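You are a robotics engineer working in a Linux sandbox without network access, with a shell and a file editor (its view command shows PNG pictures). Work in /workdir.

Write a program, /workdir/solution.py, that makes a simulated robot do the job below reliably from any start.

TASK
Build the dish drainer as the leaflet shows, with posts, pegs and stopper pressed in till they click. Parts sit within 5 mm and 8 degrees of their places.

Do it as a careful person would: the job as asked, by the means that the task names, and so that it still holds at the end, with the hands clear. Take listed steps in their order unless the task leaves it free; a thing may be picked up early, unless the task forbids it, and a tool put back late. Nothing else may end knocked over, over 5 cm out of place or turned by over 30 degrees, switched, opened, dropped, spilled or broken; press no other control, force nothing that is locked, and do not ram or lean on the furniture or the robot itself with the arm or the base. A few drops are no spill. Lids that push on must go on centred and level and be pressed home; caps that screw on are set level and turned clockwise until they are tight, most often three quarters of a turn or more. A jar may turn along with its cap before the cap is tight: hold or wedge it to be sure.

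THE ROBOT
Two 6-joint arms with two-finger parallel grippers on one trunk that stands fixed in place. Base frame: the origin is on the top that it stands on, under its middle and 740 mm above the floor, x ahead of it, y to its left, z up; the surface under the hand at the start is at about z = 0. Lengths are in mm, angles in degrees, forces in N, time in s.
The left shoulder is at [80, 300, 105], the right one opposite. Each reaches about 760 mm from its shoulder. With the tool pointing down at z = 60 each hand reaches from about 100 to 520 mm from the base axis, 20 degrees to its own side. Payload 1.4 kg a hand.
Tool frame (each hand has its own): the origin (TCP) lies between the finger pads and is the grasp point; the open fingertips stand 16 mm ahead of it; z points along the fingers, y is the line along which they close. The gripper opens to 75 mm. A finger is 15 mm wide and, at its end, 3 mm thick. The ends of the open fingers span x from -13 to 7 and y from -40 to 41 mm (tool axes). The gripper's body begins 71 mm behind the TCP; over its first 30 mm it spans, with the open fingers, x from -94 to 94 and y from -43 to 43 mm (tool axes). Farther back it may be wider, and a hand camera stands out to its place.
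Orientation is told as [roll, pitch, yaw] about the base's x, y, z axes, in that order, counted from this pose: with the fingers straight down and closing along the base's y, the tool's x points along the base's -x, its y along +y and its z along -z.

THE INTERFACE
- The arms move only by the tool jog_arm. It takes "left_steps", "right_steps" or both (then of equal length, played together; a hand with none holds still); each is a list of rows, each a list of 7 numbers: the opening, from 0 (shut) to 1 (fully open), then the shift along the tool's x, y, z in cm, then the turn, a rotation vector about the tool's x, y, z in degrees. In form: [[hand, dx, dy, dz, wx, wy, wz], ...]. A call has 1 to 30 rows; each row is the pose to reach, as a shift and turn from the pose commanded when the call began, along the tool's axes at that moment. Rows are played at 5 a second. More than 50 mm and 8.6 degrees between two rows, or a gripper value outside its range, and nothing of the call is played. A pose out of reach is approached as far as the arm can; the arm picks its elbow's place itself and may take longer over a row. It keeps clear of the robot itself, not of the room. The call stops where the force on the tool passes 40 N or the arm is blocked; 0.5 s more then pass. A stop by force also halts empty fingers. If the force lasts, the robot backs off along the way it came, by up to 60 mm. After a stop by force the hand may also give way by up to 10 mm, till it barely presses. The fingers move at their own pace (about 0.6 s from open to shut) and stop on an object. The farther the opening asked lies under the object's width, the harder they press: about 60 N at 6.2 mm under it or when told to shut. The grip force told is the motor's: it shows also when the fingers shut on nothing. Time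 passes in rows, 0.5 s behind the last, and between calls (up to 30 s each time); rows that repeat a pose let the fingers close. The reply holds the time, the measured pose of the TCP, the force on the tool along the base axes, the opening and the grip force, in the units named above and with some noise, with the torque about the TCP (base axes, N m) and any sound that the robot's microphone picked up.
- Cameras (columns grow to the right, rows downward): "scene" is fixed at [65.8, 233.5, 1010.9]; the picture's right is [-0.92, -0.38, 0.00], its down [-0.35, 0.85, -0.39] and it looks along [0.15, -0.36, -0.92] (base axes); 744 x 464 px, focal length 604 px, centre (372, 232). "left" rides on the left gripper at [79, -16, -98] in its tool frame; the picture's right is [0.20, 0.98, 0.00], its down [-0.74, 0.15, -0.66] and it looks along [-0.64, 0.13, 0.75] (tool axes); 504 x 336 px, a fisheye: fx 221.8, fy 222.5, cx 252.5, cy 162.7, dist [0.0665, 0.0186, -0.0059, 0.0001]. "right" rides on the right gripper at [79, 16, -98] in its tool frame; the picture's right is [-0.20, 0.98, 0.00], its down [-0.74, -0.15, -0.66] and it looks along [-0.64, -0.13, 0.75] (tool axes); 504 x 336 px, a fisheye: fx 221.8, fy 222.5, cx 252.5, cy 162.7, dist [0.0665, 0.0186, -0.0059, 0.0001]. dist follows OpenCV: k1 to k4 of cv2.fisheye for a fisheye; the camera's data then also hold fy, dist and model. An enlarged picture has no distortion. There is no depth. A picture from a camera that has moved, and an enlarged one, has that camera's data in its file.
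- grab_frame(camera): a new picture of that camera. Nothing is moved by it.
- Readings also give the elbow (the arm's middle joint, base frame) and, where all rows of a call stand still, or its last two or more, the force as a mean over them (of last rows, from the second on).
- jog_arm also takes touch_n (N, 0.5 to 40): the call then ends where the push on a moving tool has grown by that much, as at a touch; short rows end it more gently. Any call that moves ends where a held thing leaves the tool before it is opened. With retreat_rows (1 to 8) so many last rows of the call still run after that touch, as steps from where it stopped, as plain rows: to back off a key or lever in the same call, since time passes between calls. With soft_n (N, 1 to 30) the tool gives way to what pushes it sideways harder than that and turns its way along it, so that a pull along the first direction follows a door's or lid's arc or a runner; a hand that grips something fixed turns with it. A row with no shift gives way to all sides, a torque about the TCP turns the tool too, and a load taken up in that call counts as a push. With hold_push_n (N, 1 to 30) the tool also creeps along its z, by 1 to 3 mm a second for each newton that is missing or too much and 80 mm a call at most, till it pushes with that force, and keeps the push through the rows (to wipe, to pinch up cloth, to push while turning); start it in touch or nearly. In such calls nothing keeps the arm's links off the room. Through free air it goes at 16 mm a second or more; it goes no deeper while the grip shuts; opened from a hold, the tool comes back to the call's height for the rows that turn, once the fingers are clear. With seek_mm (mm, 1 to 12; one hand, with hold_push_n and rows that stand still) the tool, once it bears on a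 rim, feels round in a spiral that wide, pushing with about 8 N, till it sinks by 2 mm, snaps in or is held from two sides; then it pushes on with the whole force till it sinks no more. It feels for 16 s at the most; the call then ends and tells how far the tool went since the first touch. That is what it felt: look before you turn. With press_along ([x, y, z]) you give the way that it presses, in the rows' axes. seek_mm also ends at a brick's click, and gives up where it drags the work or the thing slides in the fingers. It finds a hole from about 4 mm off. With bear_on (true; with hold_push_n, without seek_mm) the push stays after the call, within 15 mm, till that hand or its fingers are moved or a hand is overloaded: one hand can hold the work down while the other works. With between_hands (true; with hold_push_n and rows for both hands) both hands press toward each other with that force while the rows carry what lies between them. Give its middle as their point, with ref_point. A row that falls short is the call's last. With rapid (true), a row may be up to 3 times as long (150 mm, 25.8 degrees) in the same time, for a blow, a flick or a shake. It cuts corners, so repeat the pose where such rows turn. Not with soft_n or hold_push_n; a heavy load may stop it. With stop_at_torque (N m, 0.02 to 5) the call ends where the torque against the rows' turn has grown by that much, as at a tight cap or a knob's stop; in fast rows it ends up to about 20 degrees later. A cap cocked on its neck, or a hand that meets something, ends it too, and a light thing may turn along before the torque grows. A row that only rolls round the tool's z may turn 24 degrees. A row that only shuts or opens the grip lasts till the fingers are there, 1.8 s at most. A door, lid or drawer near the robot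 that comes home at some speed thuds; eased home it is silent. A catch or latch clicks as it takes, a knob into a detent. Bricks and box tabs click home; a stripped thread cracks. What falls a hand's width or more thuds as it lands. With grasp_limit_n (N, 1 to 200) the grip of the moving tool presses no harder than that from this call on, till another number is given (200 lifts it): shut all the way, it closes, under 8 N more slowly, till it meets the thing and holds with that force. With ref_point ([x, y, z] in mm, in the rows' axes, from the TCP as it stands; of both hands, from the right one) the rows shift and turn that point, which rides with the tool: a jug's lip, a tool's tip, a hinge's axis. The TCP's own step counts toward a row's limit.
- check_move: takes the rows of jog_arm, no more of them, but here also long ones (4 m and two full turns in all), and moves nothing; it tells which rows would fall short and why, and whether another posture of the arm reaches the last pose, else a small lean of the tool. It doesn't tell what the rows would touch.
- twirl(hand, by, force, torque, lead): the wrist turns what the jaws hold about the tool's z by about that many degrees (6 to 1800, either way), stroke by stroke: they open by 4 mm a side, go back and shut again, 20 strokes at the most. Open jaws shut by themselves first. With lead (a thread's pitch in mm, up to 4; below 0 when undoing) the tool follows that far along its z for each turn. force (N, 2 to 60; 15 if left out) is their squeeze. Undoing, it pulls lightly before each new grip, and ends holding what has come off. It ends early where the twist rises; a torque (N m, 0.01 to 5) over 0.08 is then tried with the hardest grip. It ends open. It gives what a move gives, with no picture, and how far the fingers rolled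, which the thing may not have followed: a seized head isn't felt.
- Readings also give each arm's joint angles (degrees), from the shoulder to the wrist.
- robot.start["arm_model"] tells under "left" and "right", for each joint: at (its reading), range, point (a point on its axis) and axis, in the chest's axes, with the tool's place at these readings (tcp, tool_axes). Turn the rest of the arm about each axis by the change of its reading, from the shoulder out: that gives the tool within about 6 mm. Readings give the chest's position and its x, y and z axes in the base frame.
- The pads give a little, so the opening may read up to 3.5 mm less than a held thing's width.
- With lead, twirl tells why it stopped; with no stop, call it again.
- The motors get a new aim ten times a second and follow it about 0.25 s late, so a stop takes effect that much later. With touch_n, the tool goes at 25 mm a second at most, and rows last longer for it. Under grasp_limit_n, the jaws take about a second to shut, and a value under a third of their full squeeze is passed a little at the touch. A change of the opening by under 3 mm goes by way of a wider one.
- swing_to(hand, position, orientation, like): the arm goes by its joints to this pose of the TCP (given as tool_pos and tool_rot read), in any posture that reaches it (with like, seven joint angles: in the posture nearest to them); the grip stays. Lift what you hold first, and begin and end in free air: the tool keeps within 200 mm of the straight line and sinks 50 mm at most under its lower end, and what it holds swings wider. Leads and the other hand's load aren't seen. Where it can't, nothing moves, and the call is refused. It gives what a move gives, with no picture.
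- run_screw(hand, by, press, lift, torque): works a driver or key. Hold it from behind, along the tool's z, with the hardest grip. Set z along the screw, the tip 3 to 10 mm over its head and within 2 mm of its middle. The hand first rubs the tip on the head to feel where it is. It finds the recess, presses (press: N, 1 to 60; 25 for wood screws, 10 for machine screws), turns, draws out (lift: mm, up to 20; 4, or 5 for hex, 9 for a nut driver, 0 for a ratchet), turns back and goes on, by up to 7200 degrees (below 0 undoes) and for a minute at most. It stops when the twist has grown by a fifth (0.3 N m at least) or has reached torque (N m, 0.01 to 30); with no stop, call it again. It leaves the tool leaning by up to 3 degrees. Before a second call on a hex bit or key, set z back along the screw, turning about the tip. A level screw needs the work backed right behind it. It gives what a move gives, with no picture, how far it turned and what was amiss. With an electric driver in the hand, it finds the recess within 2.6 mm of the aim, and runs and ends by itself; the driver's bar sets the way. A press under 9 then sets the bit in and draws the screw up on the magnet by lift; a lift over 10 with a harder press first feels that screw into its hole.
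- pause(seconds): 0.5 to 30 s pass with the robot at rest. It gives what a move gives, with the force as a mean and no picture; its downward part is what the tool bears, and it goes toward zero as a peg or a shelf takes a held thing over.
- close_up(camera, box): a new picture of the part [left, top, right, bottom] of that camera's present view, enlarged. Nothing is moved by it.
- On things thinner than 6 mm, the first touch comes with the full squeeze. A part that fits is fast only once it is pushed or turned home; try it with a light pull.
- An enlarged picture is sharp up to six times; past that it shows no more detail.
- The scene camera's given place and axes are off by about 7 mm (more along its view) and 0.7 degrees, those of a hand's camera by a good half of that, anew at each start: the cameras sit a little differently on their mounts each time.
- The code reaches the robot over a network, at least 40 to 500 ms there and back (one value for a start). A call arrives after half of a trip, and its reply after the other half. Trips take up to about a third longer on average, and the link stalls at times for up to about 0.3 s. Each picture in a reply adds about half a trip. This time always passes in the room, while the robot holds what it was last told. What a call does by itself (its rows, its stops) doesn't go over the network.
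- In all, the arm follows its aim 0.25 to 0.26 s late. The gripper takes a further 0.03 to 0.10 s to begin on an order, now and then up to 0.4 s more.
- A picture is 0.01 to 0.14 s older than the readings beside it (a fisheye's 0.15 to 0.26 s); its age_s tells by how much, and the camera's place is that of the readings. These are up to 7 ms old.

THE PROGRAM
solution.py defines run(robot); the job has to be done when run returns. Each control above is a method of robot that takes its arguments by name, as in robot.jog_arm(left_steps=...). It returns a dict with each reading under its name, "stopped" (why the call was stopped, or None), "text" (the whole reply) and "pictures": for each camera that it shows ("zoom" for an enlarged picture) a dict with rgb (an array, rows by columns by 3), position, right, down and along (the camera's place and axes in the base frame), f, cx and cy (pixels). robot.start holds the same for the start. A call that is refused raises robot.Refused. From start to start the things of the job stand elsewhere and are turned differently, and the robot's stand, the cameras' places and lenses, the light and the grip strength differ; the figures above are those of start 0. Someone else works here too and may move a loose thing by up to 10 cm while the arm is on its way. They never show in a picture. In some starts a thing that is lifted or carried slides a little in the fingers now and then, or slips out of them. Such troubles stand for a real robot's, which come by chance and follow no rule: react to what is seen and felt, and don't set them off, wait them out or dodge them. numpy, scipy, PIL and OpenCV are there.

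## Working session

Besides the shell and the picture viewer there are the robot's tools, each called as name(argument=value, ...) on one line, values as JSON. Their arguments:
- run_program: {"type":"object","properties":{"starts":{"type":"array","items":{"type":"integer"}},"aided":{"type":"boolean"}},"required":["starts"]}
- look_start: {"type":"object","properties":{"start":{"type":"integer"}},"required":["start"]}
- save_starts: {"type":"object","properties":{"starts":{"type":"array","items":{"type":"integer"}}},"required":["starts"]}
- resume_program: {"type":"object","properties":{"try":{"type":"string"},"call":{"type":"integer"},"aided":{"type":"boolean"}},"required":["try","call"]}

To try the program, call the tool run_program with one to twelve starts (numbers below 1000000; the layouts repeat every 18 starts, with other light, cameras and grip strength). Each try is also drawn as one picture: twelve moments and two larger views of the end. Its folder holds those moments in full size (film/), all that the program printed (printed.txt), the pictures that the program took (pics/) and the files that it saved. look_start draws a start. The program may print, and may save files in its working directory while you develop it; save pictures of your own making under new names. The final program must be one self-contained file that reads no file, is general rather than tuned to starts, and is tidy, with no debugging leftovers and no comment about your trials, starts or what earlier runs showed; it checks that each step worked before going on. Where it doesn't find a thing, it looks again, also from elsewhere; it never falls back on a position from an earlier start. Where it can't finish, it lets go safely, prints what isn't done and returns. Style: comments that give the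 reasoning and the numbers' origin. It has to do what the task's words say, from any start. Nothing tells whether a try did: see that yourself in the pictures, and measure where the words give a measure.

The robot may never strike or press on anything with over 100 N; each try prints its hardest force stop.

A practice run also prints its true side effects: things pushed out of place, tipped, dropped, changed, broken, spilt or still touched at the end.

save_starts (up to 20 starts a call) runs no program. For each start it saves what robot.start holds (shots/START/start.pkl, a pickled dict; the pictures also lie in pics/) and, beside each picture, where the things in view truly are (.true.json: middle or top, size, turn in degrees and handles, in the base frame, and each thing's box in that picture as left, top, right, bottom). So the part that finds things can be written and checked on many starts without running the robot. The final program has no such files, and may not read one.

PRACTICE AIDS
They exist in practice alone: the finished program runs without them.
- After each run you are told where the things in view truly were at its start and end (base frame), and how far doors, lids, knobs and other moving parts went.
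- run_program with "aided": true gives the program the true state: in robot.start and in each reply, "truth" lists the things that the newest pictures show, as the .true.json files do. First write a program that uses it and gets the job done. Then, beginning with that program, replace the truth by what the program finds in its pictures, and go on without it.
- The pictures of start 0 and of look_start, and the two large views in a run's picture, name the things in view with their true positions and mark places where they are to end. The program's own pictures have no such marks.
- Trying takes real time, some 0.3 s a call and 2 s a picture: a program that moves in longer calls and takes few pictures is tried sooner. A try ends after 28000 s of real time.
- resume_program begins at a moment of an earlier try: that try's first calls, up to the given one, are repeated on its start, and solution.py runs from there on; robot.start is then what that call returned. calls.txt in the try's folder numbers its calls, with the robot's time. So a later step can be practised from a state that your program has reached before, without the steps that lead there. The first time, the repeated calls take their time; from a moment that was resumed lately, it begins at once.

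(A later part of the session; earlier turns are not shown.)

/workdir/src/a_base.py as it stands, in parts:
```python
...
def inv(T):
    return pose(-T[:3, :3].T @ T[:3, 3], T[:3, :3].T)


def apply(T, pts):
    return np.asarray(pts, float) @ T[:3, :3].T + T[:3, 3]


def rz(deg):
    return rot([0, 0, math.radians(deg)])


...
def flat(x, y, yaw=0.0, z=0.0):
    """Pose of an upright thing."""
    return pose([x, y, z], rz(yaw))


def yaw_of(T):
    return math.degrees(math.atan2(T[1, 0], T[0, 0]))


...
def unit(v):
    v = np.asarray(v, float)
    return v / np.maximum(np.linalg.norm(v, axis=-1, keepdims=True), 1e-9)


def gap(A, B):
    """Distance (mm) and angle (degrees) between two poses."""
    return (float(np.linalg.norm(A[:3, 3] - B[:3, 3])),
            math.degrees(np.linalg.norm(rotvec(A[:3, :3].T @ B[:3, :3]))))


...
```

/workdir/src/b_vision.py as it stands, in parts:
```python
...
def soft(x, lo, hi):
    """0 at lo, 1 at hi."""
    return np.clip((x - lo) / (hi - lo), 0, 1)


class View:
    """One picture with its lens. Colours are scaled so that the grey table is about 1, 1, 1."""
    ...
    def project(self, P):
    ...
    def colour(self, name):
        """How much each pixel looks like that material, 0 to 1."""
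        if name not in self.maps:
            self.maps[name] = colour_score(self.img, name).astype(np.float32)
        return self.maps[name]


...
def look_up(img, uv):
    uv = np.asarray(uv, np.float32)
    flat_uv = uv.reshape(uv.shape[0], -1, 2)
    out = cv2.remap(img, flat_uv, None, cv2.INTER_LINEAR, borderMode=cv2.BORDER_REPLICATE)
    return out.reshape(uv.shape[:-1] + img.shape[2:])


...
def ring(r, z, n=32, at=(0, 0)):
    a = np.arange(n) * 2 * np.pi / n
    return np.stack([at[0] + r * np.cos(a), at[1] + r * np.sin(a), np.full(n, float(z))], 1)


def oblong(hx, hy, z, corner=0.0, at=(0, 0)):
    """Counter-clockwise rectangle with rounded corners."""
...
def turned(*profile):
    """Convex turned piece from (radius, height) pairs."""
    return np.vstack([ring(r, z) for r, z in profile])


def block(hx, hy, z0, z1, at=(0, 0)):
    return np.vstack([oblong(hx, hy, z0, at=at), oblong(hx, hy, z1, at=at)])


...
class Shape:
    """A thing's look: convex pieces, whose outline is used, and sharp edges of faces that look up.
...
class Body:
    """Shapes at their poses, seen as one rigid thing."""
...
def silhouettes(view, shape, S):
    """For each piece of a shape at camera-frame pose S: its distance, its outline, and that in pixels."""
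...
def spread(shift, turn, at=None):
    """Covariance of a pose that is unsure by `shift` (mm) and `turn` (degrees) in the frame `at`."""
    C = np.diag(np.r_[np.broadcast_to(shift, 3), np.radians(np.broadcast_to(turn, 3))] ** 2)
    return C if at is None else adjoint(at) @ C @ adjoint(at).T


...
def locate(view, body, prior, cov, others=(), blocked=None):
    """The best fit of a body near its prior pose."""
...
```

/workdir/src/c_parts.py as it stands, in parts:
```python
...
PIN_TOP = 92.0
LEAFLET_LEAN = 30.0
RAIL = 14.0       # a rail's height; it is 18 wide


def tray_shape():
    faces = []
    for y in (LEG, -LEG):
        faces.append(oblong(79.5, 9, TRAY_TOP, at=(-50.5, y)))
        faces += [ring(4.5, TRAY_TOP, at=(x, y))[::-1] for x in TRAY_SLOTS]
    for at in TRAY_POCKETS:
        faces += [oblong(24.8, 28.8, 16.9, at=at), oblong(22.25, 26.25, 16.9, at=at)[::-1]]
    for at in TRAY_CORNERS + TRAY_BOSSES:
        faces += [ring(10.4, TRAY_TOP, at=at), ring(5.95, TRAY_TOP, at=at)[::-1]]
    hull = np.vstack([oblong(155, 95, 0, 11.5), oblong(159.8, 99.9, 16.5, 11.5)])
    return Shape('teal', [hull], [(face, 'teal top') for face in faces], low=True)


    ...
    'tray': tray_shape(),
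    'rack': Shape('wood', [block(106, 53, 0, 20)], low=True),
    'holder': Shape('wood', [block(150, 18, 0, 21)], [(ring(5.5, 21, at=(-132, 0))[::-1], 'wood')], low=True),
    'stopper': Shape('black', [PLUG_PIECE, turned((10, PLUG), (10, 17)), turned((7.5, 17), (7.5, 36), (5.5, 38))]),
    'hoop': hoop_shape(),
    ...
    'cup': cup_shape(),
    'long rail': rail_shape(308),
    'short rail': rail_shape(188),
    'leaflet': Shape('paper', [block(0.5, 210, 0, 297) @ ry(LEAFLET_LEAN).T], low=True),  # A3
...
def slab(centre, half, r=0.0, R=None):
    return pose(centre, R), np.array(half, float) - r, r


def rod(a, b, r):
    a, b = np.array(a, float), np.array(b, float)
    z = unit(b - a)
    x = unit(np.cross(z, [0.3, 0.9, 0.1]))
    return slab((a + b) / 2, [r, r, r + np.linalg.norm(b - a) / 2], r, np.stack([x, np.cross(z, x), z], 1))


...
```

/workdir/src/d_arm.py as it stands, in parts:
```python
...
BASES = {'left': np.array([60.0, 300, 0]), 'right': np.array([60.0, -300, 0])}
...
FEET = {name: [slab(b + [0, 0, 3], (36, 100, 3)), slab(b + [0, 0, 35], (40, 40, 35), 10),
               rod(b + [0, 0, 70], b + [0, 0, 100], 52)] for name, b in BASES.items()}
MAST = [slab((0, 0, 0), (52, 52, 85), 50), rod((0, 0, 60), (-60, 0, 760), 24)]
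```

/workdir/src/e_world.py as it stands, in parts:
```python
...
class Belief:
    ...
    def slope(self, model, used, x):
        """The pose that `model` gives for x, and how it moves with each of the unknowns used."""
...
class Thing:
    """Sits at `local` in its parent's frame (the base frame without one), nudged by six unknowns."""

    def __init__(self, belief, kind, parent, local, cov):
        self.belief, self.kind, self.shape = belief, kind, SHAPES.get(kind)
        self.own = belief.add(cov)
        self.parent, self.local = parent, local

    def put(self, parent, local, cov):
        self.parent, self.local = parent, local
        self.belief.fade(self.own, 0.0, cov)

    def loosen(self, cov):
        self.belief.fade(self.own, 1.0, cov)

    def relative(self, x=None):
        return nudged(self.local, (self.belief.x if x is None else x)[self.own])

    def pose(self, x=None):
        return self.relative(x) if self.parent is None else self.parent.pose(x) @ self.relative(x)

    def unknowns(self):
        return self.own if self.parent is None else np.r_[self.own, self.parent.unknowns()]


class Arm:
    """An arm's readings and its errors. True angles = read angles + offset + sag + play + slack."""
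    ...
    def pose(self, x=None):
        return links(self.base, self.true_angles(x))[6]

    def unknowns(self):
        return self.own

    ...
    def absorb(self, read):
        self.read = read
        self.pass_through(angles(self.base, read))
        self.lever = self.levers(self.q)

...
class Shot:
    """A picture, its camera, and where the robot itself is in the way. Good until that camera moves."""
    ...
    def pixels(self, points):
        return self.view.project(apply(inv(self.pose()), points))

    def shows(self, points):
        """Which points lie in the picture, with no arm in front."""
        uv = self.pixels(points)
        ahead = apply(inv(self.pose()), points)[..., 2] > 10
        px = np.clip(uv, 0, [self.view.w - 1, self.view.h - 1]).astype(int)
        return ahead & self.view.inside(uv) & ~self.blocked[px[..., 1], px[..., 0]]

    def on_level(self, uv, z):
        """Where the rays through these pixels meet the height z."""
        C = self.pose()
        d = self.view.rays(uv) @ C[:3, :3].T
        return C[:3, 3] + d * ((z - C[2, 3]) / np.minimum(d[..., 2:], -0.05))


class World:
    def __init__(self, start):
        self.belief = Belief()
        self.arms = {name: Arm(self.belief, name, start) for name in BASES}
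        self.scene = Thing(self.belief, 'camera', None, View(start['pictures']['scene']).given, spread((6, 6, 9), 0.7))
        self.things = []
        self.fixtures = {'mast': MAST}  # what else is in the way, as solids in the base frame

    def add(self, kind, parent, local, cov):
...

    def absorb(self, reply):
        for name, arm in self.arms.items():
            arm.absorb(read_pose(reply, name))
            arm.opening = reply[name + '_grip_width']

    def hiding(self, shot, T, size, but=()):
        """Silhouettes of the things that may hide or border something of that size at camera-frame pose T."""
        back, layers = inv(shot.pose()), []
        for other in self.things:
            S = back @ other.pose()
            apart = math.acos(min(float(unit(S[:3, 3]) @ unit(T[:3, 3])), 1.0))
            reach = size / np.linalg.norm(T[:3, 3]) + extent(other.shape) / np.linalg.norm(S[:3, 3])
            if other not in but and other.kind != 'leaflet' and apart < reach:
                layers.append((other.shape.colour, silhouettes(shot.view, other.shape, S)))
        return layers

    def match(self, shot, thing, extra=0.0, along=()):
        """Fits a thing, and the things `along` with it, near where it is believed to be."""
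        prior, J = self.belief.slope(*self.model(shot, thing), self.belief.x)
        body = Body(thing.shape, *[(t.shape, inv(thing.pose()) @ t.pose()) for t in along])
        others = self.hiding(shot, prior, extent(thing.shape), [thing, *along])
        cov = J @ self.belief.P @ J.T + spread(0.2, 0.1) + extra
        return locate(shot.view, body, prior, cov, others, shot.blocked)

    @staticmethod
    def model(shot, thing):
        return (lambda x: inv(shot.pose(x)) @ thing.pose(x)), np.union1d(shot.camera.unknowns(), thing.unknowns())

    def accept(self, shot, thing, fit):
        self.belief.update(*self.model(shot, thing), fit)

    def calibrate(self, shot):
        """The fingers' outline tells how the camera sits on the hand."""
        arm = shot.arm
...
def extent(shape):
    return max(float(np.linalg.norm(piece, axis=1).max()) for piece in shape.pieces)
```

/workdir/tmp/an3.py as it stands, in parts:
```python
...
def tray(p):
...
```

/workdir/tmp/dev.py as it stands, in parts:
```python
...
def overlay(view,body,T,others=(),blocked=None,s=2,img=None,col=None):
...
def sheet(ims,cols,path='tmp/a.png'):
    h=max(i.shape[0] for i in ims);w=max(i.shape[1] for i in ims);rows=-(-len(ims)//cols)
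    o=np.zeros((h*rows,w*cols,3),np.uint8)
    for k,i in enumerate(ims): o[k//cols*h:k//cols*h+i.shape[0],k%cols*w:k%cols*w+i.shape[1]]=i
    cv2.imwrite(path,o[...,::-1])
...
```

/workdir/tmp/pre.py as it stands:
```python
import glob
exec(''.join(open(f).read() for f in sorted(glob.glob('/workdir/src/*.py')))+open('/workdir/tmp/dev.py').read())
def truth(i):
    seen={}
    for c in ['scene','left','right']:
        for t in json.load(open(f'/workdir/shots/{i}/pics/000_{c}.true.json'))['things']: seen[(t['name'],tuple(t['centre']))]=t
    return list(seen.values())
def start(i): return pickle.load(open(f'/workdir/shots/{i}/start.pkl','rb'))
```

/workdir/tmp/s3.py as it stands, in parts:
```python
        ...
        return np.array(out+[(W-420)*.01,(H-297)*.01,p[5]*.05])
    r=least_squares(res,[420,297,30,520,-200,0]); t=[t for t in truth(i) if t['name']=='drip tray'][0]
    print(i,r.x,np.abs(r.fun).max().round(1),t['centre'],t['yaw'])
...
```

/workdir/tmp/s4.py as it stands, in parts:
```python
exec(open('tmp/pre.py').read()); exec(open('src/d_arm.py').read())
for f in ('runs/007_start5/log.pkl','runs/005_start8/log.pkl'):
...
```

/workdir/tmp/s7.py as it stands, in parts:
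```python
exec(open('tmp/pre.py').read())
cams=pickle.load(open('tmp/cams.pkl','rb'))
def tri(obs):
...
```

```bash
cd /workdir; python3 - <<'E'
s=open('src/d_arm.py').read()
s=s.replace("MAST = [slab((0, 0, 0), (52, 52, 85), 50), rod((0, 0, 60), (-60, 0, 760), 24)]",
"MAST = [rod((0, 0, 0), (0, 0, 30), 52), rod((0, 0, 60), (0, 0, 90), 36), rod((0, 0, 90), (-155, 0, 550), 24),\n        slab((-130, 0, 650), (80, 80, 80), 40)]")
open('src/d_arm.py','w').write(s)
s=open('src/e_world.py').read()
s=s.replace('''    """Sits at `local` in its parent's frame (the base frame without one), nudged by six unknowns."""

    def __init__(self, belief, kind, parent, local, cov):''','''    """Sits at `local` in its parent's frame (the base frame without one), nudged by six unknowns."""

    def __init__(self, belief, kind, parent=None, local=None, cov=np.eye(6)):''')
s=s.replace('''    def loosen(self, cov):''','''    @property
    def known(self):
        return self.local is not None and (not isinstance(self.parent, Thing) or self.parent.known)

    def loosen(self, cov):''')
a=s.index('class World:'); b=s.index('    def absorb(self, reply):')
s=s[:a]+'''KIT = {'tray': 1, 'leaflet': 1, 'holder': 1, 'rack': 1, 'long rail': 2, 'short rail': 2, 'cup': 2, 'stopper': 1,
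       'hoop': 6, 'post': 4, 'peg': 2}
IN_HOLE = spread((0.6, 0.6, 0.4), (1.5, 1.5, 1.5))  # how a part may stand in its hole


class World:
    def __init__(self, start):
        self.belief = Belief()
        self.arms = {name: Arm(self.belief, name, start) for name in BASES}
        self.scene = Thing(self.belief, 'camera', None, View(start['pictures']['scene']).given, spread((6, 6, 9), 0.7))
        self.things = [Thing(self.belief, kind) for kind, count in KIT.items() for _ in range(count)]
        self.tray, self.leaflet, self.holder, self.rack = self.things[:4]
        for part, place in zip(self.all('post') + self.all('peg'), HOLDER_PLACES[1:]):
            part.put(self.holder, place, IN_HOLE)
        for part, place in zip(self.all('hoop'), RACK_PLACES):
            part.put(self.rack, place, IN_HOLE)
        self.jars, self.wall = [], None

    def all(self, kind):
        return [t for t in self.things if t.kind == kind]

    def known(self):
        return [t for t in self.things if t.known]

    def standing_in(self, thing):
        return [t for t in self.things if t.parent is thing]

'''+s[b:]
s=s.replace("        for other in self.things:\n            S = back","        for other in self.known():\n            S = back")
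a=s.index('    def match('); b=s.index('    @staticmethod\n    def model')
s=s[:a]+'''    def match(self, shot, thing, extra=0.0, along=(), cov=None):
        """Fits a thing, and the things `along` with it, near where it is believed to be."""
        prior, J = self.belief.slope(*self.model(shot, thing), self.belief.x)
        body = Body(thing.shape, *[(t.shape, inv(thing.pose()) @ t.pose()) for t in along])
        others = self.hiding(shot, prior, extent(thing.shape), [thing, *along])
        if cov is None:
            cov = J @ self.belief.P @ J.T + spread(0.2, 0.1) + extra
        return locate(shot.view, body, prior, cov, others, shot.blocked)

'''+s[b:]
open('src/e_world.py','w').write(s)
s=open('src/c_parts.py').read()
s=s.replace('''LEAFLET_LEAN = 30.0
''','')
s=s.replace('''

def tray_shape():''','''LEAFLET_LEAN = 30.0
HOLDER_PLACES = [flat(-132 + 44 * i, 0, z=7) for i in range(7)]  # one empty hole, four posts, two pegs
RACK_PLACES = [flat(-90 + 36 * i, 0, z=5) for i in range(6)]


def tray_shape():''')
open('src/c_parts.py','w').write(s)
E
cat > src/f_find.py <<'E'


# ---------------------------------------------------------------- finding things
# A picture is laid flat onto the table, where a thing's footprint is sought by its colour. Each
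# such guess then has to pass a fit of the thing's edges.

CELL = 3.0
GRID = np.stack(np.meshgrid(np.arange(-150, 750, CELL), np.arange(-900, 650, CELL), indexing='ij'), -1)
ON_TABLE = spread((40, 40, 0.2), (0.1, 0.1, 20))
FOOTPRINTS = {  # half length, half width, height of the face seen, step of the turns tried
    'tray': (160, 100, 12, 6), 'holder': (150, 18, 21, 4), 'rack': (106, 53, 25, 8),
    'long rail': (154, 9, 14, 2), 'short rail': (94, 9, 14, 3),
}
LEAST_SHARE = {'leaflet': 0.35, 'rack': 0.45, 'holder': 0.5, 'long rail': 0.7, 'short rail': 0.7}


def from_above(shot, image, z):
    """The image laid onto the level z; 0 where that level isn't seen, or only at a flat angle."""
    points = np.dstack([GRID, np.full(GRID.shape[:2], float(z))])
    steep = unit(points - shot.pose()[:3, 3])[..., 2] < -0.3
    return look_up(image.astype(np.float32), shot.pixels(points)) * (shot.shows(points) & steep)


def unexplained(world, shot):
    """The pixels that neither the robot nor a known thing accounts for."""
    mask = shot.blocked.astype(np.uint8)
    back = inv(shot.pose())
    robot = Shape('black', [apply(T, block(h[0] + r, h[1] + r, -h[2] - r, h[2] + r))
                            for T, h, r in FEET['left'] + FEET['right'] + MAST[1:]] + [turned((52, 0), (52, 40))])
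    for shape, T in [(t.shape, t.pose()) for t in world.known()] + [(robot, np.eye(4))]:
        for _, _, uv in silhouettes(shot.view, shape, back @ T):
            cv2.fillPoly(mask, [uv], 1, shift=4)
            cv2.polylines(mask, [uv], True, 1, 3, shift=4)
    return mask == 0


def footprints(top, kind, most=3):
    """Where a rectangle of that kind's size fills with the score in `top` and its border doesn't."""
    hx, hy, _, step = FOOTPRINTS[kind]
    n = int((math.hypot(hx, hy) + 14) / CELL)
    cells = np.stack(np.meshgrid(*[np.arange(-n, n + 1) * CELL] * 2, indexing='ij'), -1)
    best, best_yaw = np.zeros(top.shape, np.float32), np.zeros(top.shape)
    for yaw in range(-90, 90, step):
        out = (np.abs(cells @ rz(yaw)[:2, :2]) - [hx, hy]).max(-1)
        inner, border = soft(out, 1, -2), soft(out, 1, 4) * soft(out, 12, 9)
        score = cv2.filter2D(top, -1, (inner / inner.sum() - 0.6 * border / border.sum()).astype(np.float32),
                             borderType=cv2.BORDER_CONSTANT)
        best_yaw[score > best] = yaw
        best = np.maximum(best, score)
    found = []
    while len(found) < most and best.max() > 0.25:
        at = np.unravel_index(best.argmax(), best.shape)
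        found.append(flat(*GRID[at], best_yaw[at]))
        best[(np.abs((GRID - GRID[at]) @ found[-1][:2, :2]) < [hx, hy + 9]).all(-1)] = 0
    return found


def patches(shot, score, z, least, most):
    """Middles, on the level z, of the patches whose area as seen (mm²) lies between the bounds."""
    count, _, stats, middles = cv2.connectedComponentsWithStats((score > 0.5).astype(np.uint8))
    found = []
    for k in 1 + np.argsort(-stats[1:, cv2.CC_STAT_AREA])[:60]:
        p = shot.on_level(middles[k], z)
        area = stats[k, cv2.CC_STAT_AREA] * (np.linalg.norm(p - shot.pose()[:3, 3]) / shot.view.f[0]) ** 2
        if least < area < most and -130 < p[0] < 720 and -900 < p[1] < 650:
            found.append(p)
    return found


def likely_poses(world, shot, kind):
    """Where this picture suggests a thing of that kind, standing as it was laid out."""
    view, free = shot.view, unexplained(world, shot)
    if kind == 'leaflet':  # it stands behind the tray
        return [flat(world.tray.pose()[0, 3] + 135, world.tray.pose()[1, 3] + y) for y in (-120, -40, 40, 120)]
    if kind == 'cup':
        return [flat(p[0], p[1], yaw) for p in patches(shot, view.colour('pink') * free, 45, 900, 16000)[:2]
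                for yaw in range(0, 180, 30)]
    if kind == 'stopper':
        left = min([jar[1] + 30 for jar in world.jars] + [600])  # beyond the jars lies another kit
        return [flat(p[0], p[1]) for p in patches(shot, view.colour('black') * free, 22, 170, 1000)
                if (world.wall or -900) + 5 < p[1] < left][:8]
    z = FOOTPRINTS[kind][2]
    if kind.endswith('rail'):  # the table may shine as brightly, so only brighter than its surroundings counts
        level = from_above(shot, view.img.min(-1), z)
        around = cv2.medianBlur(np.clip(level * 100, 0, 255).astype(np.uint8), 27) / 100
        top = soft(level / np.maximum(around, 0.4), 1.05, 1.3) * from_above(shot, view.colour('white') * free, z)
        return footprints(top.astype(np.float32), kind)
    colours = {'tray': ['teal'], 'holder': ['wood', 'yellow', 'purple'], 'rack': ['wood']}[kind]
    top = from_above(shot, sum(view.colour(c) for c in colours) * free, z)
    if kind == 'rack':  # the hoops cut the wood into stripes
        top = cv2.morphologyEx(top, cv2.MORPH_CLOSE, np.ones((7, 7), np.uint8))
        return [T @ flat(x, 0) for T in footprints(top, kind, 1) for x in (0, -25, 25)]
    return [T @ flat(0, 0, turn) for T in footprints(top, kind, 2) for turn in (0, 180)]


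def whole(shot, thing, T):
    """Whether enough of the thing is in sight at pose T to tell it from look-alikes."""
    if thing.kind.endswith('rail'):  # a half hidden long rail could pass for a short one: both holes must show
        hole = FOOTPRINTS[thing.kind][0] - 11
        points = apply(T, [[(s * hole, 0, RAIL), (s * (hole - 16), 0, RAIL)] for s in (1, -1)])
        level = look_up(shot.view.img.min(-1), shot.pixels(points))
        return bool(shot.shows(points).all() and (level[:, 0] < 0.8 * level[:, 1]).all())
    corners = np.vstack(thing.shape.pieces)
    return shot.shows(apply(T, corners)).mean() > (0.45 if thing.kind == 'leaflet' else 0.7)


def search(world, shot, thing, poses=None):
    """Looks for a thing whose place isn't known; tells whether it is known now."""
    thing.local = None
    along, best = world.standing_in(thing), None
    doubt = spread((35, 50, 4), (1, 3, 4)) if thing.kind == 'leaflet' else spread((7, 7, 4), (0.7, 0.7, 6))
    for T in likely_poses(world, shot, thing.kind) if poses is None else poses:
        thing.put(None, T, ON_TABLE)
        fit = world.match(shot, thing, along=along, cov=doubt)
        there = shot.pose() @ fit.T
        taken = any(t is not thing and t.known and gap(t.pose(), there)[0] < 15 for t in world.all(thing.kind))
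        good = fit.share > LEAST_SHARE.get(thing.kind, 0.6) and fit.count >= 9 and whole(shot, thing, there)
        log('  try', thing.kind, T[:2, 3], round(yaw_of(T)), '->', there[:3, 3], round(yaw_of(there)), round(fit.share, 2), fit.count, good)  # dbg
        if good and not taken and (best is None or fit.count * fit.share ** 2 > best.count * best.share ** 2):
            best = fit
    thing.local = None
    if best is not None:
        there = shot.pose() @ best.T
        thing.put(None, flat(there[0, 3], there[1, 3], yaw_of(there)), ON_TABLE)
        if thing.kind != 'leaflet':  # only an obstacle, and not measured well enough to correct a camera
            world.accept(shot, thing, best)
    return thing.known


def find_jars(world, shot):
    """The neighbouring kit's jars, by their blue lids (56 across, 130 up)."""
    for p in patches(shot, shot.view.colour('blue') * ~shot.blocked, 125, 1300, 6000):
        if p[0] < 600 and unit(p - shot.pose()[:3, 3])[2] < -0.5:
            world.jars = [jar for jar in world.jars if np.linalg.norm(jar - p) > 50] + [p]


def find_wall(world, shot):
    """The table ends at a wall on the right, along x. The wall is yellower than the table."""
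    img = shot.view.img
    seen = from_above(shot, unexplained(world, shot) & (np.ptp(img, axis=-1) < 0.25 * img.max(-1)), 0) > 0.99
    warmth = from_above(shot, (img[..., 1] - img[..., 2]) / (img[..., 1] + 0.05), 0)
    rows = (GRID[:, 0, 0] > -60) & (GRID[:, 0, 0] < 600)
    both = (seen[:, :-6] & seen[:, 6:])[rows]
    step = (np.clip(warmth[:, :-6] - warmth[:, 6:], -0.05, 0.05)[rows] * both).sum(0) / (both.sum(0) + 30)
    y = GRID[0, 3:-3, 1]
    step[y > BASES['right'][1] - 110] = 0
    log('  wall', y[step.argmax()], step.max().round(3), both.sum(0)[step.argmax()])  # dbg
    if step.max() > 0.012:
        top = (np.abs(y - y[step.argmax()]) < 20) & (step > 0.7 * step.max())
        world.wall = float(y[top].mean())
E
cat >> tmp/dev.py <<'E'
def log(*a): print(*a)
def draw(world,shot,s=1):
    im=cv2.resize(np.ascontiguousarray(shot.view.rgb),None,fx=s,fy=s,interpolation=cv2.INTER_CUBIC); back=inv(shot.pose())
    for t in world.known():
        T=back@t.pose()
        if T[2,3]>10: overlay(shot.view,Body(t.shape),T,world.hiding(shot,T,extent(t.shape),[t]),shot.blocked,s,im)
    for j in world.jars:
        cv2.polylines(im,[(shot.pixels(ring(28,j[2],at=j[:2]))*s).astype(np.int32)],True,(255,255,0))
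    if world.wall: cv2.polylines(im,[(shot.pixels(np.linspace([-100,world.wall,0],[650,world.wall,0],20))*s).astype(np.int32)],False,(255,255,0))
    return im
E
cat > tmp/s8.py <<'E'
exec(open('tmp/pre.py').read())
import time
V=len(sys.argv)>1; ims=[]
if not V: log=lambda *a: print(*a,end=' ') if 'wall' in a[0] else None
for i in (map(int,sys.argv[1:]) if V else range(18)):
    s=start(i); w=World(s); t0=time.time()
    sh=Shot(w,'scene',s['pictures']['scene']); out=[]
    for t in w.things[:11]:
        if t.kind=='leaflet' and not w.tray.known: continue
        if t.kind=='stopper': find_jars(w,sh); find_wall(w,sh)
        if not search(w,sh,t): out.append(t.kind)
    print(i,'missing',out,len(w.jars),round(time.time()-t0,1)); ims.append(draw(w,sh))
if V: sheet(ims,2)
else: sheet(ims[:9],3,'tmp/all0.png'); sheet(ims[9:],3,'tmp/all1.png')
E
python3 tmp/s8.py
```

```text
  wall -486.0 0.032 89 0 missing ['leaflet'] 0 9.7
  wall -501.0 0.025 67 1 missing ['rack', 'cup', 'cup', 'stopper'] 0 8.3
  wall -615.0 0.033 219 2 missing ['tray', 'rack', 'long rail', 'long rail', 'cup'] 3 8.3
  wall -756.0 0.033 188 3 missing [] 3 9.7
  wall -735.0 0.035 219 4 missing ['tray', 'long rail', 'short rail'] 3 9.2
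  wall -654.0 0.026 110 5 missing ['rack', 'long rail', 'short rail', 'cup', 'cup', 'stopper'] 1 8.1
  wall -687.0 0.038 135 6 missing ['cup', 'cup', 'stopper'] 3 9.3
  wall -594.0 0.043 186 7 missing ['holder', 'long rail', 'long rail'] 3 9.0
  wall -435.0 0.028 56 8 missing ['holder', 'rack', 'cup', 'stopper'] 0 9.4
  wall -597.0 0.03 219 9 missing ['tray', 'short rail'] 3 10.3
  wall -456.0 0.023 40 10 missing ['rack'] 0 10.2
  wall -717.0 0.042 180 11 missing ['rack', 'long rail', 'cup'] 3 9.2
  wall -507.0 0.028 60 12 missing ['rack', 'cup', 'stopper'] 1 10.3
  wall -702.0 0.025 144 13 missing ['rack', 'long rail', 'long rail', 'cup'] 3 8.7
  wall -447.0 0.033 200 14 missing ['holder', 'rack'] 2 10.0
  wall -705.0 0.038 219 15 missing ['tray', 'long rail', 'long rail', 'short rail'] 3 9.3
  wall -717.0 0.032 166 16 missing ['tray', 'long rail'] 3 9.8
  wall -672.0 0.025 219 17 missing ['holder', 'long rail', 'long rail'] 3 9.5
```

View /workdir/tmp/all0.png

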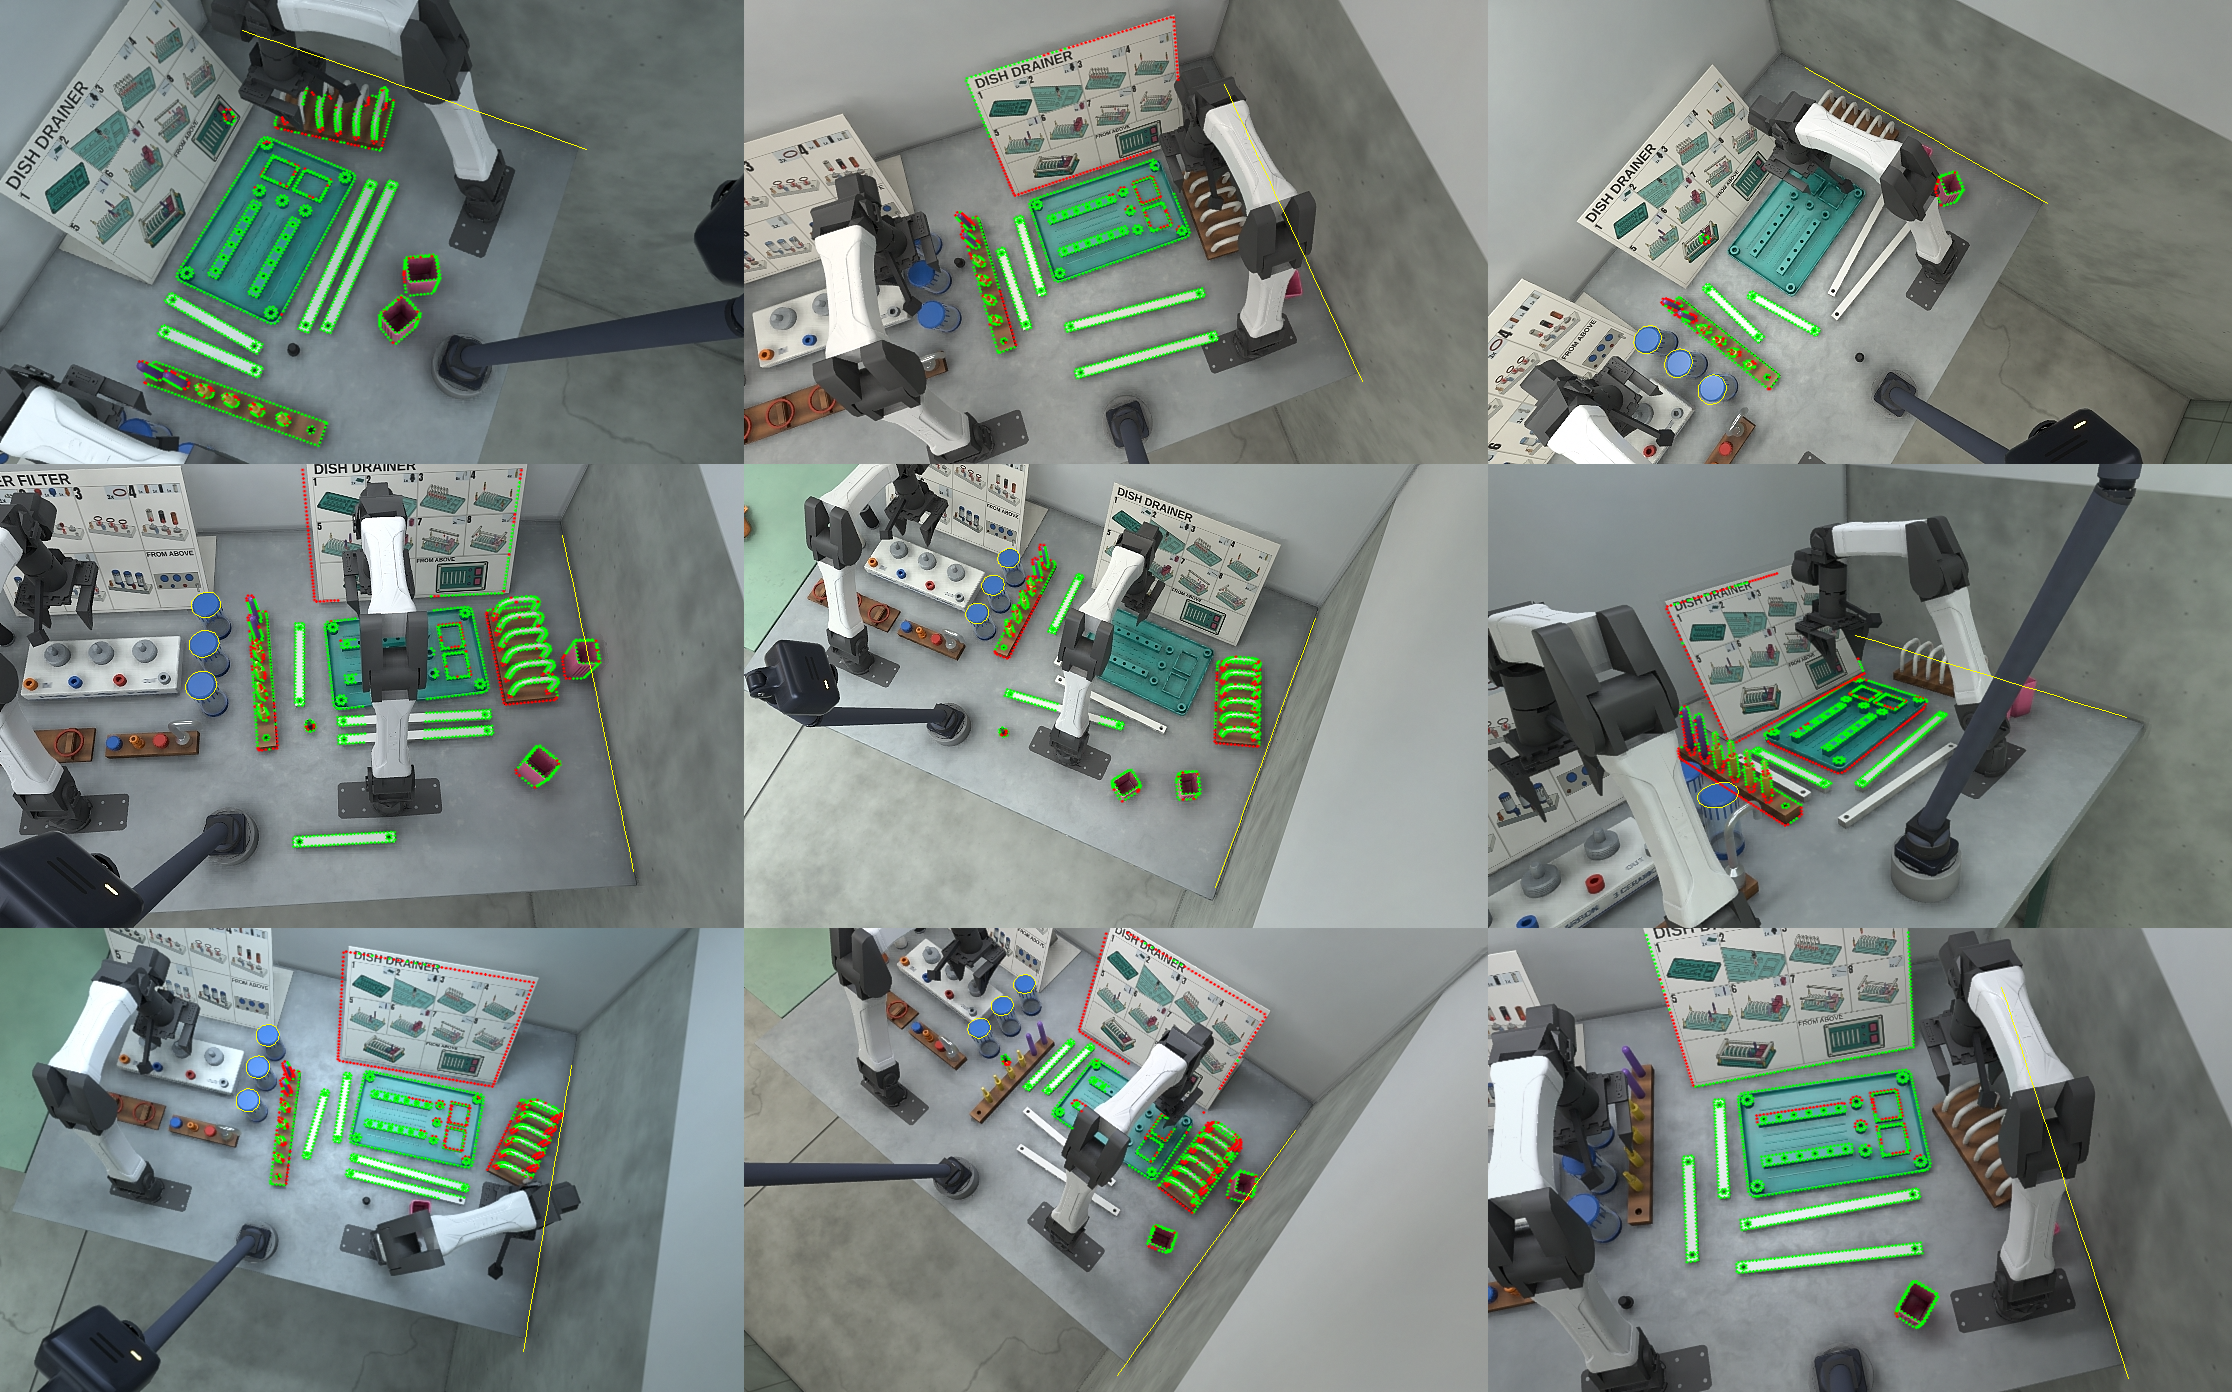

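```bash
cd /workdir; python3 tmp/s8.py 0 7 14 17 | grep -v -e rail -e cup -e stopper
```

```text
  try tray [ 405. -102.] -90 -> [ 404.68 -101.81   -0.97] -92 0.97 553 True
  try tray [ 405. -102.] 90 -> [ 404.33 -101.54   -0.25] 88 0.53 303 False
  try tray [408.  60.] -90 -> [410.25  46.33   2.15] -93 0.17 102 False
  try tray [408.  60.] 90 -> [410.95  53.08   1.33] 87 0.29 168 False
  try leaflet [ 537.33 -229.8 ] 0 -> [ 547.82 -141.24    5.97] 1 1.0 178 False
  try leaflet [ 537.33 -149.8 ] 0 -> [ 547.81 -141.23    5.99] 1 1.0 178 False
  try leaflet [537.33 -69.8 ] 0 -> [ 547.79 -141.21    6.03] 1 1.0 178 False
  try leaflet [537.33  10.2 ] 0 -> [ 547.77 -141.18    6.08] 1 1.0 178 False
  try holder [312. 192.] 2 -> [316.58 190.65  -5.03] 4 0.91 271 True
  try holder [312. 192.] -178 -> [317.03 190.65  -6.25] -176 0.59 187 True
  try holder [162. 183.] 2 -> [182.29 182.3   -0.76] 4 0.29 82 False
  try holder [162. 183.] -178 -> [182.62 182.18  -1.03] -176 0.39 108 False
  try rack [ 378. -348.] 14 -> [ 385.09 -365.91   -0.01] 9 0.81 214 True
  try rack [ 353.74 -354.05] 14 -> [ 347.77 -368.89    1.26] 9 0.55 185 True
  try rack [ 402.26 -341.95] 14 -> [ 385.46 -366.27   -0.62] 9 0.81 213 True
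  wall -486.0 0.032 89
0 missing ['leaflet'] 0 10.7
  try tray [ 372. -213.] -90 -> [ 380.76 -212.63    3.36] -86 0.88 190 True
  try tray [ 372. -213.] 90 -> [ 380.65 -212.78    4.03] 94 0.6 121 False
  try leaflet [ 515.38 -335.47] 0 -> [ 530.16 -165.62    2.25] 3 0.97 106 True
  try leaflet [ 515.38 -255.47] 0 -> [ 530.21 -165.6     2.2 ] 3 0.97 106 True
  try leaflet [ 515.38 -175.47] 0 -> [ 530.21 -165.59    2.2 ] 3 0.97 106 True
  try leaflet [515.38 -95.47] 0 -> [ 530.21 -165.57    2.21] 3 0.97 106 True
  try holder [282.  81.] 2 -> [285.49  84.83   0.13] 1 0.49 104 False
  try holder [282.  81.] -178 -> [288.79  92.94   3.17] -179 0.34 72 False
  try holder [231. 369.] 82 -> [226.84 368.1   -0.4 ] 90 0.17 18 False
  try holder [231. 369.] -98 -> [226.71 372.9    0.62] -90 0.17 18 False
  try rack [ 393. -453.] -2 -> [ 398.76 -451.81   -1.38] 0 0.61 291 True
  try rack [ 368.02 -452.13] -2 -> [ 363.79 -451.97   -2.12] 0 0.53 258 True
  try rack [ 417.98 -453.87] -2 -> [ 399.97 -451.75   -3.37] 0 0.61 292 True
  wall -594.0 0.043 186
  try tray [405. -45.] -90 -> [404.45 -45.64  -0.95] -91 0.95 415 True
  try tray [405. -45.] 90 -> [404.06 -45.74   0.74] 89 0.5 217 False
  try tray [405. 117.] -90 -> [405.72 121.31   2.06] -91 0.17 68 False
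  try tray [405. 117.] 90 -> [406.56 108.78  -0.22] 89 0.32 127 False
  try leaflet [ 537.88 -168.8 ] 0 -> [542.08  53.43   4.58] 0 1.0 126 True
  try leaflet [537.88 -88.8 ] 0 -> [542.07  53.41   4.61] 0 1.0 126 True
  try leaflet [537.88  -8.8 ] 0 -> [542.05  53.41   4.65] 0 1.0 126 True
  try leaflet [537.88  71.2 ] 0 -> [542.02  53.41   4.71] 0 1.0 126 True
  try holder [267. 237.] 2 -> [289.42 242.25   1.51] 2 0.6 113 False
  try holder [267. 237.] -178 -> [245.85 241.85  -0.23] -179 0.36 80 False
  try holder [117. 234.] 2 -> [115.99 247.01   1.97] 1 0.08 18 False
  try holder [117. 234.] -178 -> [114.19 235.19   0.12] -176 0.14 32 False
  try rack [252. 237.] -18 -> [254.13 237.65  -0.09] -19 0.03 17 False
  try rack [228.22 244.73] -18 -> [227.13 248.19   0.21] -27 0.03 15 False
  try rack [275.78 229.27] -18 -> [270.38 225.8   -0.2 ] -18 0.03 15 False
  wall -447.0 0.033 200
14 missing ['holder', 'rack'] 2 9.2
  try tray [ 360. -279.] -90 -> [ 358.62 -279.33    8.67] -89 0.75 204 True
  try tray [ 360. -279.] 90 -> [ 361.86 -281.5    -1.27] 90 0.44 105 False
  try tray [ 363. -441.] -90 -> [ 364.1  -447.2    -0.09] -88 0.11 43 False
  try tray [ 363. -441.] 90 -> [ 361.87 -439.58   -0.36] 90 0.14 55 False
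  try leaflet [ 482.12 -405.68] 0 -> [ 470.96 -275.72    9.32] 3 1.0 131 True
  try leaflet [ 482.12 -325.68] 0 -> [ 470.72 -275.8     9.78] 3 1.0 131 True
  try leaflet [ 482.12 -245.68] 0 -> [ 470.5  -275.85   10.22] 3 1.0 131 True
  try leaflet [ 482.12 -165.68] 0 -> [ 470.27 -275.95   10.68] 3 1.0 131 True
  try holder [282.  27.] 2 -> [289.17  34.86   2.82] 0 0.5 108 False
  try holder [282.  27.] -178 -> [289.11  35.57   1.51] -179 0.33 73 False
  try holder [132.  24.] 2 -> [155.31  33.2    3.18] 1 0.16 36 False
  try holder [132.  24.] -178 -> [156.17  33.36   3.5 ] -179 0.22 50 False
  try rack [ 309. -582.] 6 -> [ 314.88 -581.5     1.59] 2 0.73 343 True
  try rack [ 284.14 -584.61] 6 -> [ 313.09 -581.42    4.61] 2 0.71 333 True
  try rack [ 333.86 -579.39] 6 -> [ 316.78 -581.55   -1.37] 2 0.75 350 True
  wall -672.0 0.025 219
```

```bash
cd /workdir; python3 - <<'E'
s=open('src/c_parts.py').read()
s=s.replace("""Shape('wood', [block(106, 53, 0, 20)], low=True)""","""Shape('wood', [block(106, 53, 0, 20)], [(oblong(106, 53, 20), 'wood')], outline=False, low=True)""")
s=s.replace("""Shape('wood', [block(150, 18, 0, 21)], [(ring(5.5, 21, at=(-132, 0))[::-1], 'wood')], low=True)""","""Shape('wood', [block(150, 18, 0, 21)],
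                    [(oblong(150, 18, 21), 'wood'), (ring(5.5, 21, at=(-132, 0))[::-1], 'wood')], outline=False, low=True)""")
open('src/c_parts.py','w').write(s)
E
cat > tmp/s9.py <<'E'
exec(open('tmp/pre.py').read())
log=lambda *a:None
cams=pickle.load(open('tmp/cams.pkl','rb')); ims=[]
for i in range(18):
    s=start(i); w=World(s); w.scene.local=cams[i]; t=[t for t in truth(i) if t['name']=='drip tray'][0]
    w.tray.put(None,flat(*t['centre'][:2],t['yaw']),spread(1,1)); sh=Shot(w,'scene',s['pictures']['scene'])
    fs=[]
    for T in likely_poses(w,sh,'leaflet'):
        w.leaflet.put(None,T,ON_TABLE); fs.append(w.match(sh,w.leaflet,cov=spread((35,50,0.5),(0.3,8,4))))
    f=max(fs,key=lambda f:f.count); T=sh.pose()@f.T; w.leaflet.local=None
    out=[]
    for th in (w.holder,w.rack):
        if search(w,sh,th): g=w.match(sh,th,along=w.standing_in(th)); out+=[th.kind,round(g.share,2),g.count]
    print(i,T[:3,3],Rotation.from_matrix(T[:3,:3]).as_euler('xyz',degrees=True),round(f.share,2),f.count,t['centre'],out)
E
python3 tmp/s9.py
```

```text
0 [ 553.89 -145.08    0.64] [-0.27  1.96  0.42] 0.94 165 [406.0, -110.0, 11.0] ['holder', 0.89, 268, 'rack', 0.83, 203]
1 [ 545.68 -132.58    0.53] [-0.19  1.61  0.13] 0.9 127 [419.0, -106.0, 11.0] ['holder', 0.77, 183]
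2 [ 542.   -139.4     0.29] [-0.13  1.37  0.59] 0.95 122 [411.0, -210.0, 11.0] ['holder', 0.65, 149]
3 [ 501.94 -384.56    0.18] [-0.02 -0.6   0.24] 1.0 103 [354.0, -351.0, 11.0] ['holder', 0.74, 181, 'rack', 0.93, 456]
4 [ 499.08 -368.05   -0.04] [-0.06  1.35 -0.25] 1.0 121 [363.0, -371.0, 11.0] ['holder', 0.76, 152, 'rack', 0.85, 385]
5 [ 504.86 -253.09    1.05] [ 0.1  -8.8  -1.53] 0.77 99 [363.0, -258.0, 11.0] ['holder', 0.66, 176]
6 [ 537.17 -292.22   -0.05] [0.01 1.31 4.14] 1.0 149 [401.0, -317.0, 11.0] ['holder', 0.53, 116, 'rack', 0.68, 288]
7 [ 541.59 -170.83    0.25] [0.22 1.23 2.87] 0.98 109 [389.0, -220.0, 11.0] ['holder', 0.56, 114, 'rack', 0.61, 286]
8 [558.61 -40.44   0.1 ] [-0.08 -1.14  0.44] 1.0 133 [412.0, -67.0, 11.0] ['holder', 0.71, 131]
9 [ 546.49 -210.81    0.02] [ 0.02  0.33 -0.29] 1.0 83 [410.0, -209.0, 11.0] ['holder', 0.54, 124, 'rack', 0.71, 343]
10 [526.03 -64.25   1.22] [-0.33  1.81 -1.14] 0.94 193 [399.0, -71.0, 11.0] ['holder', 0.72, 209, 'rack', 0.53, 82]
11 [ 553.29 -309.47   -0.2 ] [-0.1  -0.36 -0.39] 0.54 58 [423.0, -304.0, 11.0] ['holder', 0.83, 197, 'rack', 0.66, 294]
12 [ 543.24 -127.12    0.03] [-0.24  1.62  1.43] 0.93 152 [375.0, -110.0, 11.0] ['holder', 0.86, 243]
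13 [ 533.53 -392.92   -0.17] [-0.01  1.56  0.38] 0.94 158 [385.0, -305.0, 11.0] ['holder', 0.81, 186, 'rack', 0.53, 236]
14 [551.72  53.33   0.29] [0.1  1.98 0.55] 0.98 131 [410.0, -50.0, 11.0] []
15 [ 541.6  -309.05    0.49] [0.16 1.49 1.01] 1.0 110 [405.0, -304.0, 11.0] ['holder', 0.64, 119, 'rack', 0.76, 339]
16 [ 544.97 -324.5     0.53] [-0.09  1.85 -0.58] 0.93 139 [412.0, -256.0, 11.0] ['holder', 0.81, 213, 'rack', 0.81, 380]
17 [ 492.59 -247.72    0.41] [0.27 2.64 2.66] 0.88 114 [364.0, -259.0, 11.0] ['holder', 0.55, 117, 'rack', 0.74, 343]
```

```bash
cd /workdir; sed -i 's/^LEAFLET_LEAN = 30.0/LEAFLET_LEAN = 31.5/' src/c_parts.py; sed -i 's/spread((35, 50, 4), (1, 3, 4))/spread((30, 50, 3), (0.7, 1, 2))/' src/f_find.py; cat > tmp/s10.py <<'E'
exec(open('tmp/pre.py').read())
log=lambda *a:None
cams=pickle.load(open('tmp/cams.pkl','rb')); ims=[]
for i in (6,7,9,13):
    s=start(i); w=World(s); w.scene.local=cams[i]; sh=Shot(w,'scene',s['pictures']['scene'])
    for th in (w.holder,w.rack):
        if search(w,sh,th):
            g=w.match(sh,th,along=w.standing_in(th)); B=Body(th.shape,*[(t.shape,t.local) for t in w.standing_in(th)])
            im=overlay(sh.view,B,g.T,(),sh.blocked,4); u,v=(sh.view.project(g.T[:3,3])*4).astype(int)
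            ims.append(im[max(v-330,0):v+290,u-190:u+190])
sheet(ims,4)
E
python3 tmp/s10.py
```

```text
(no output)
```

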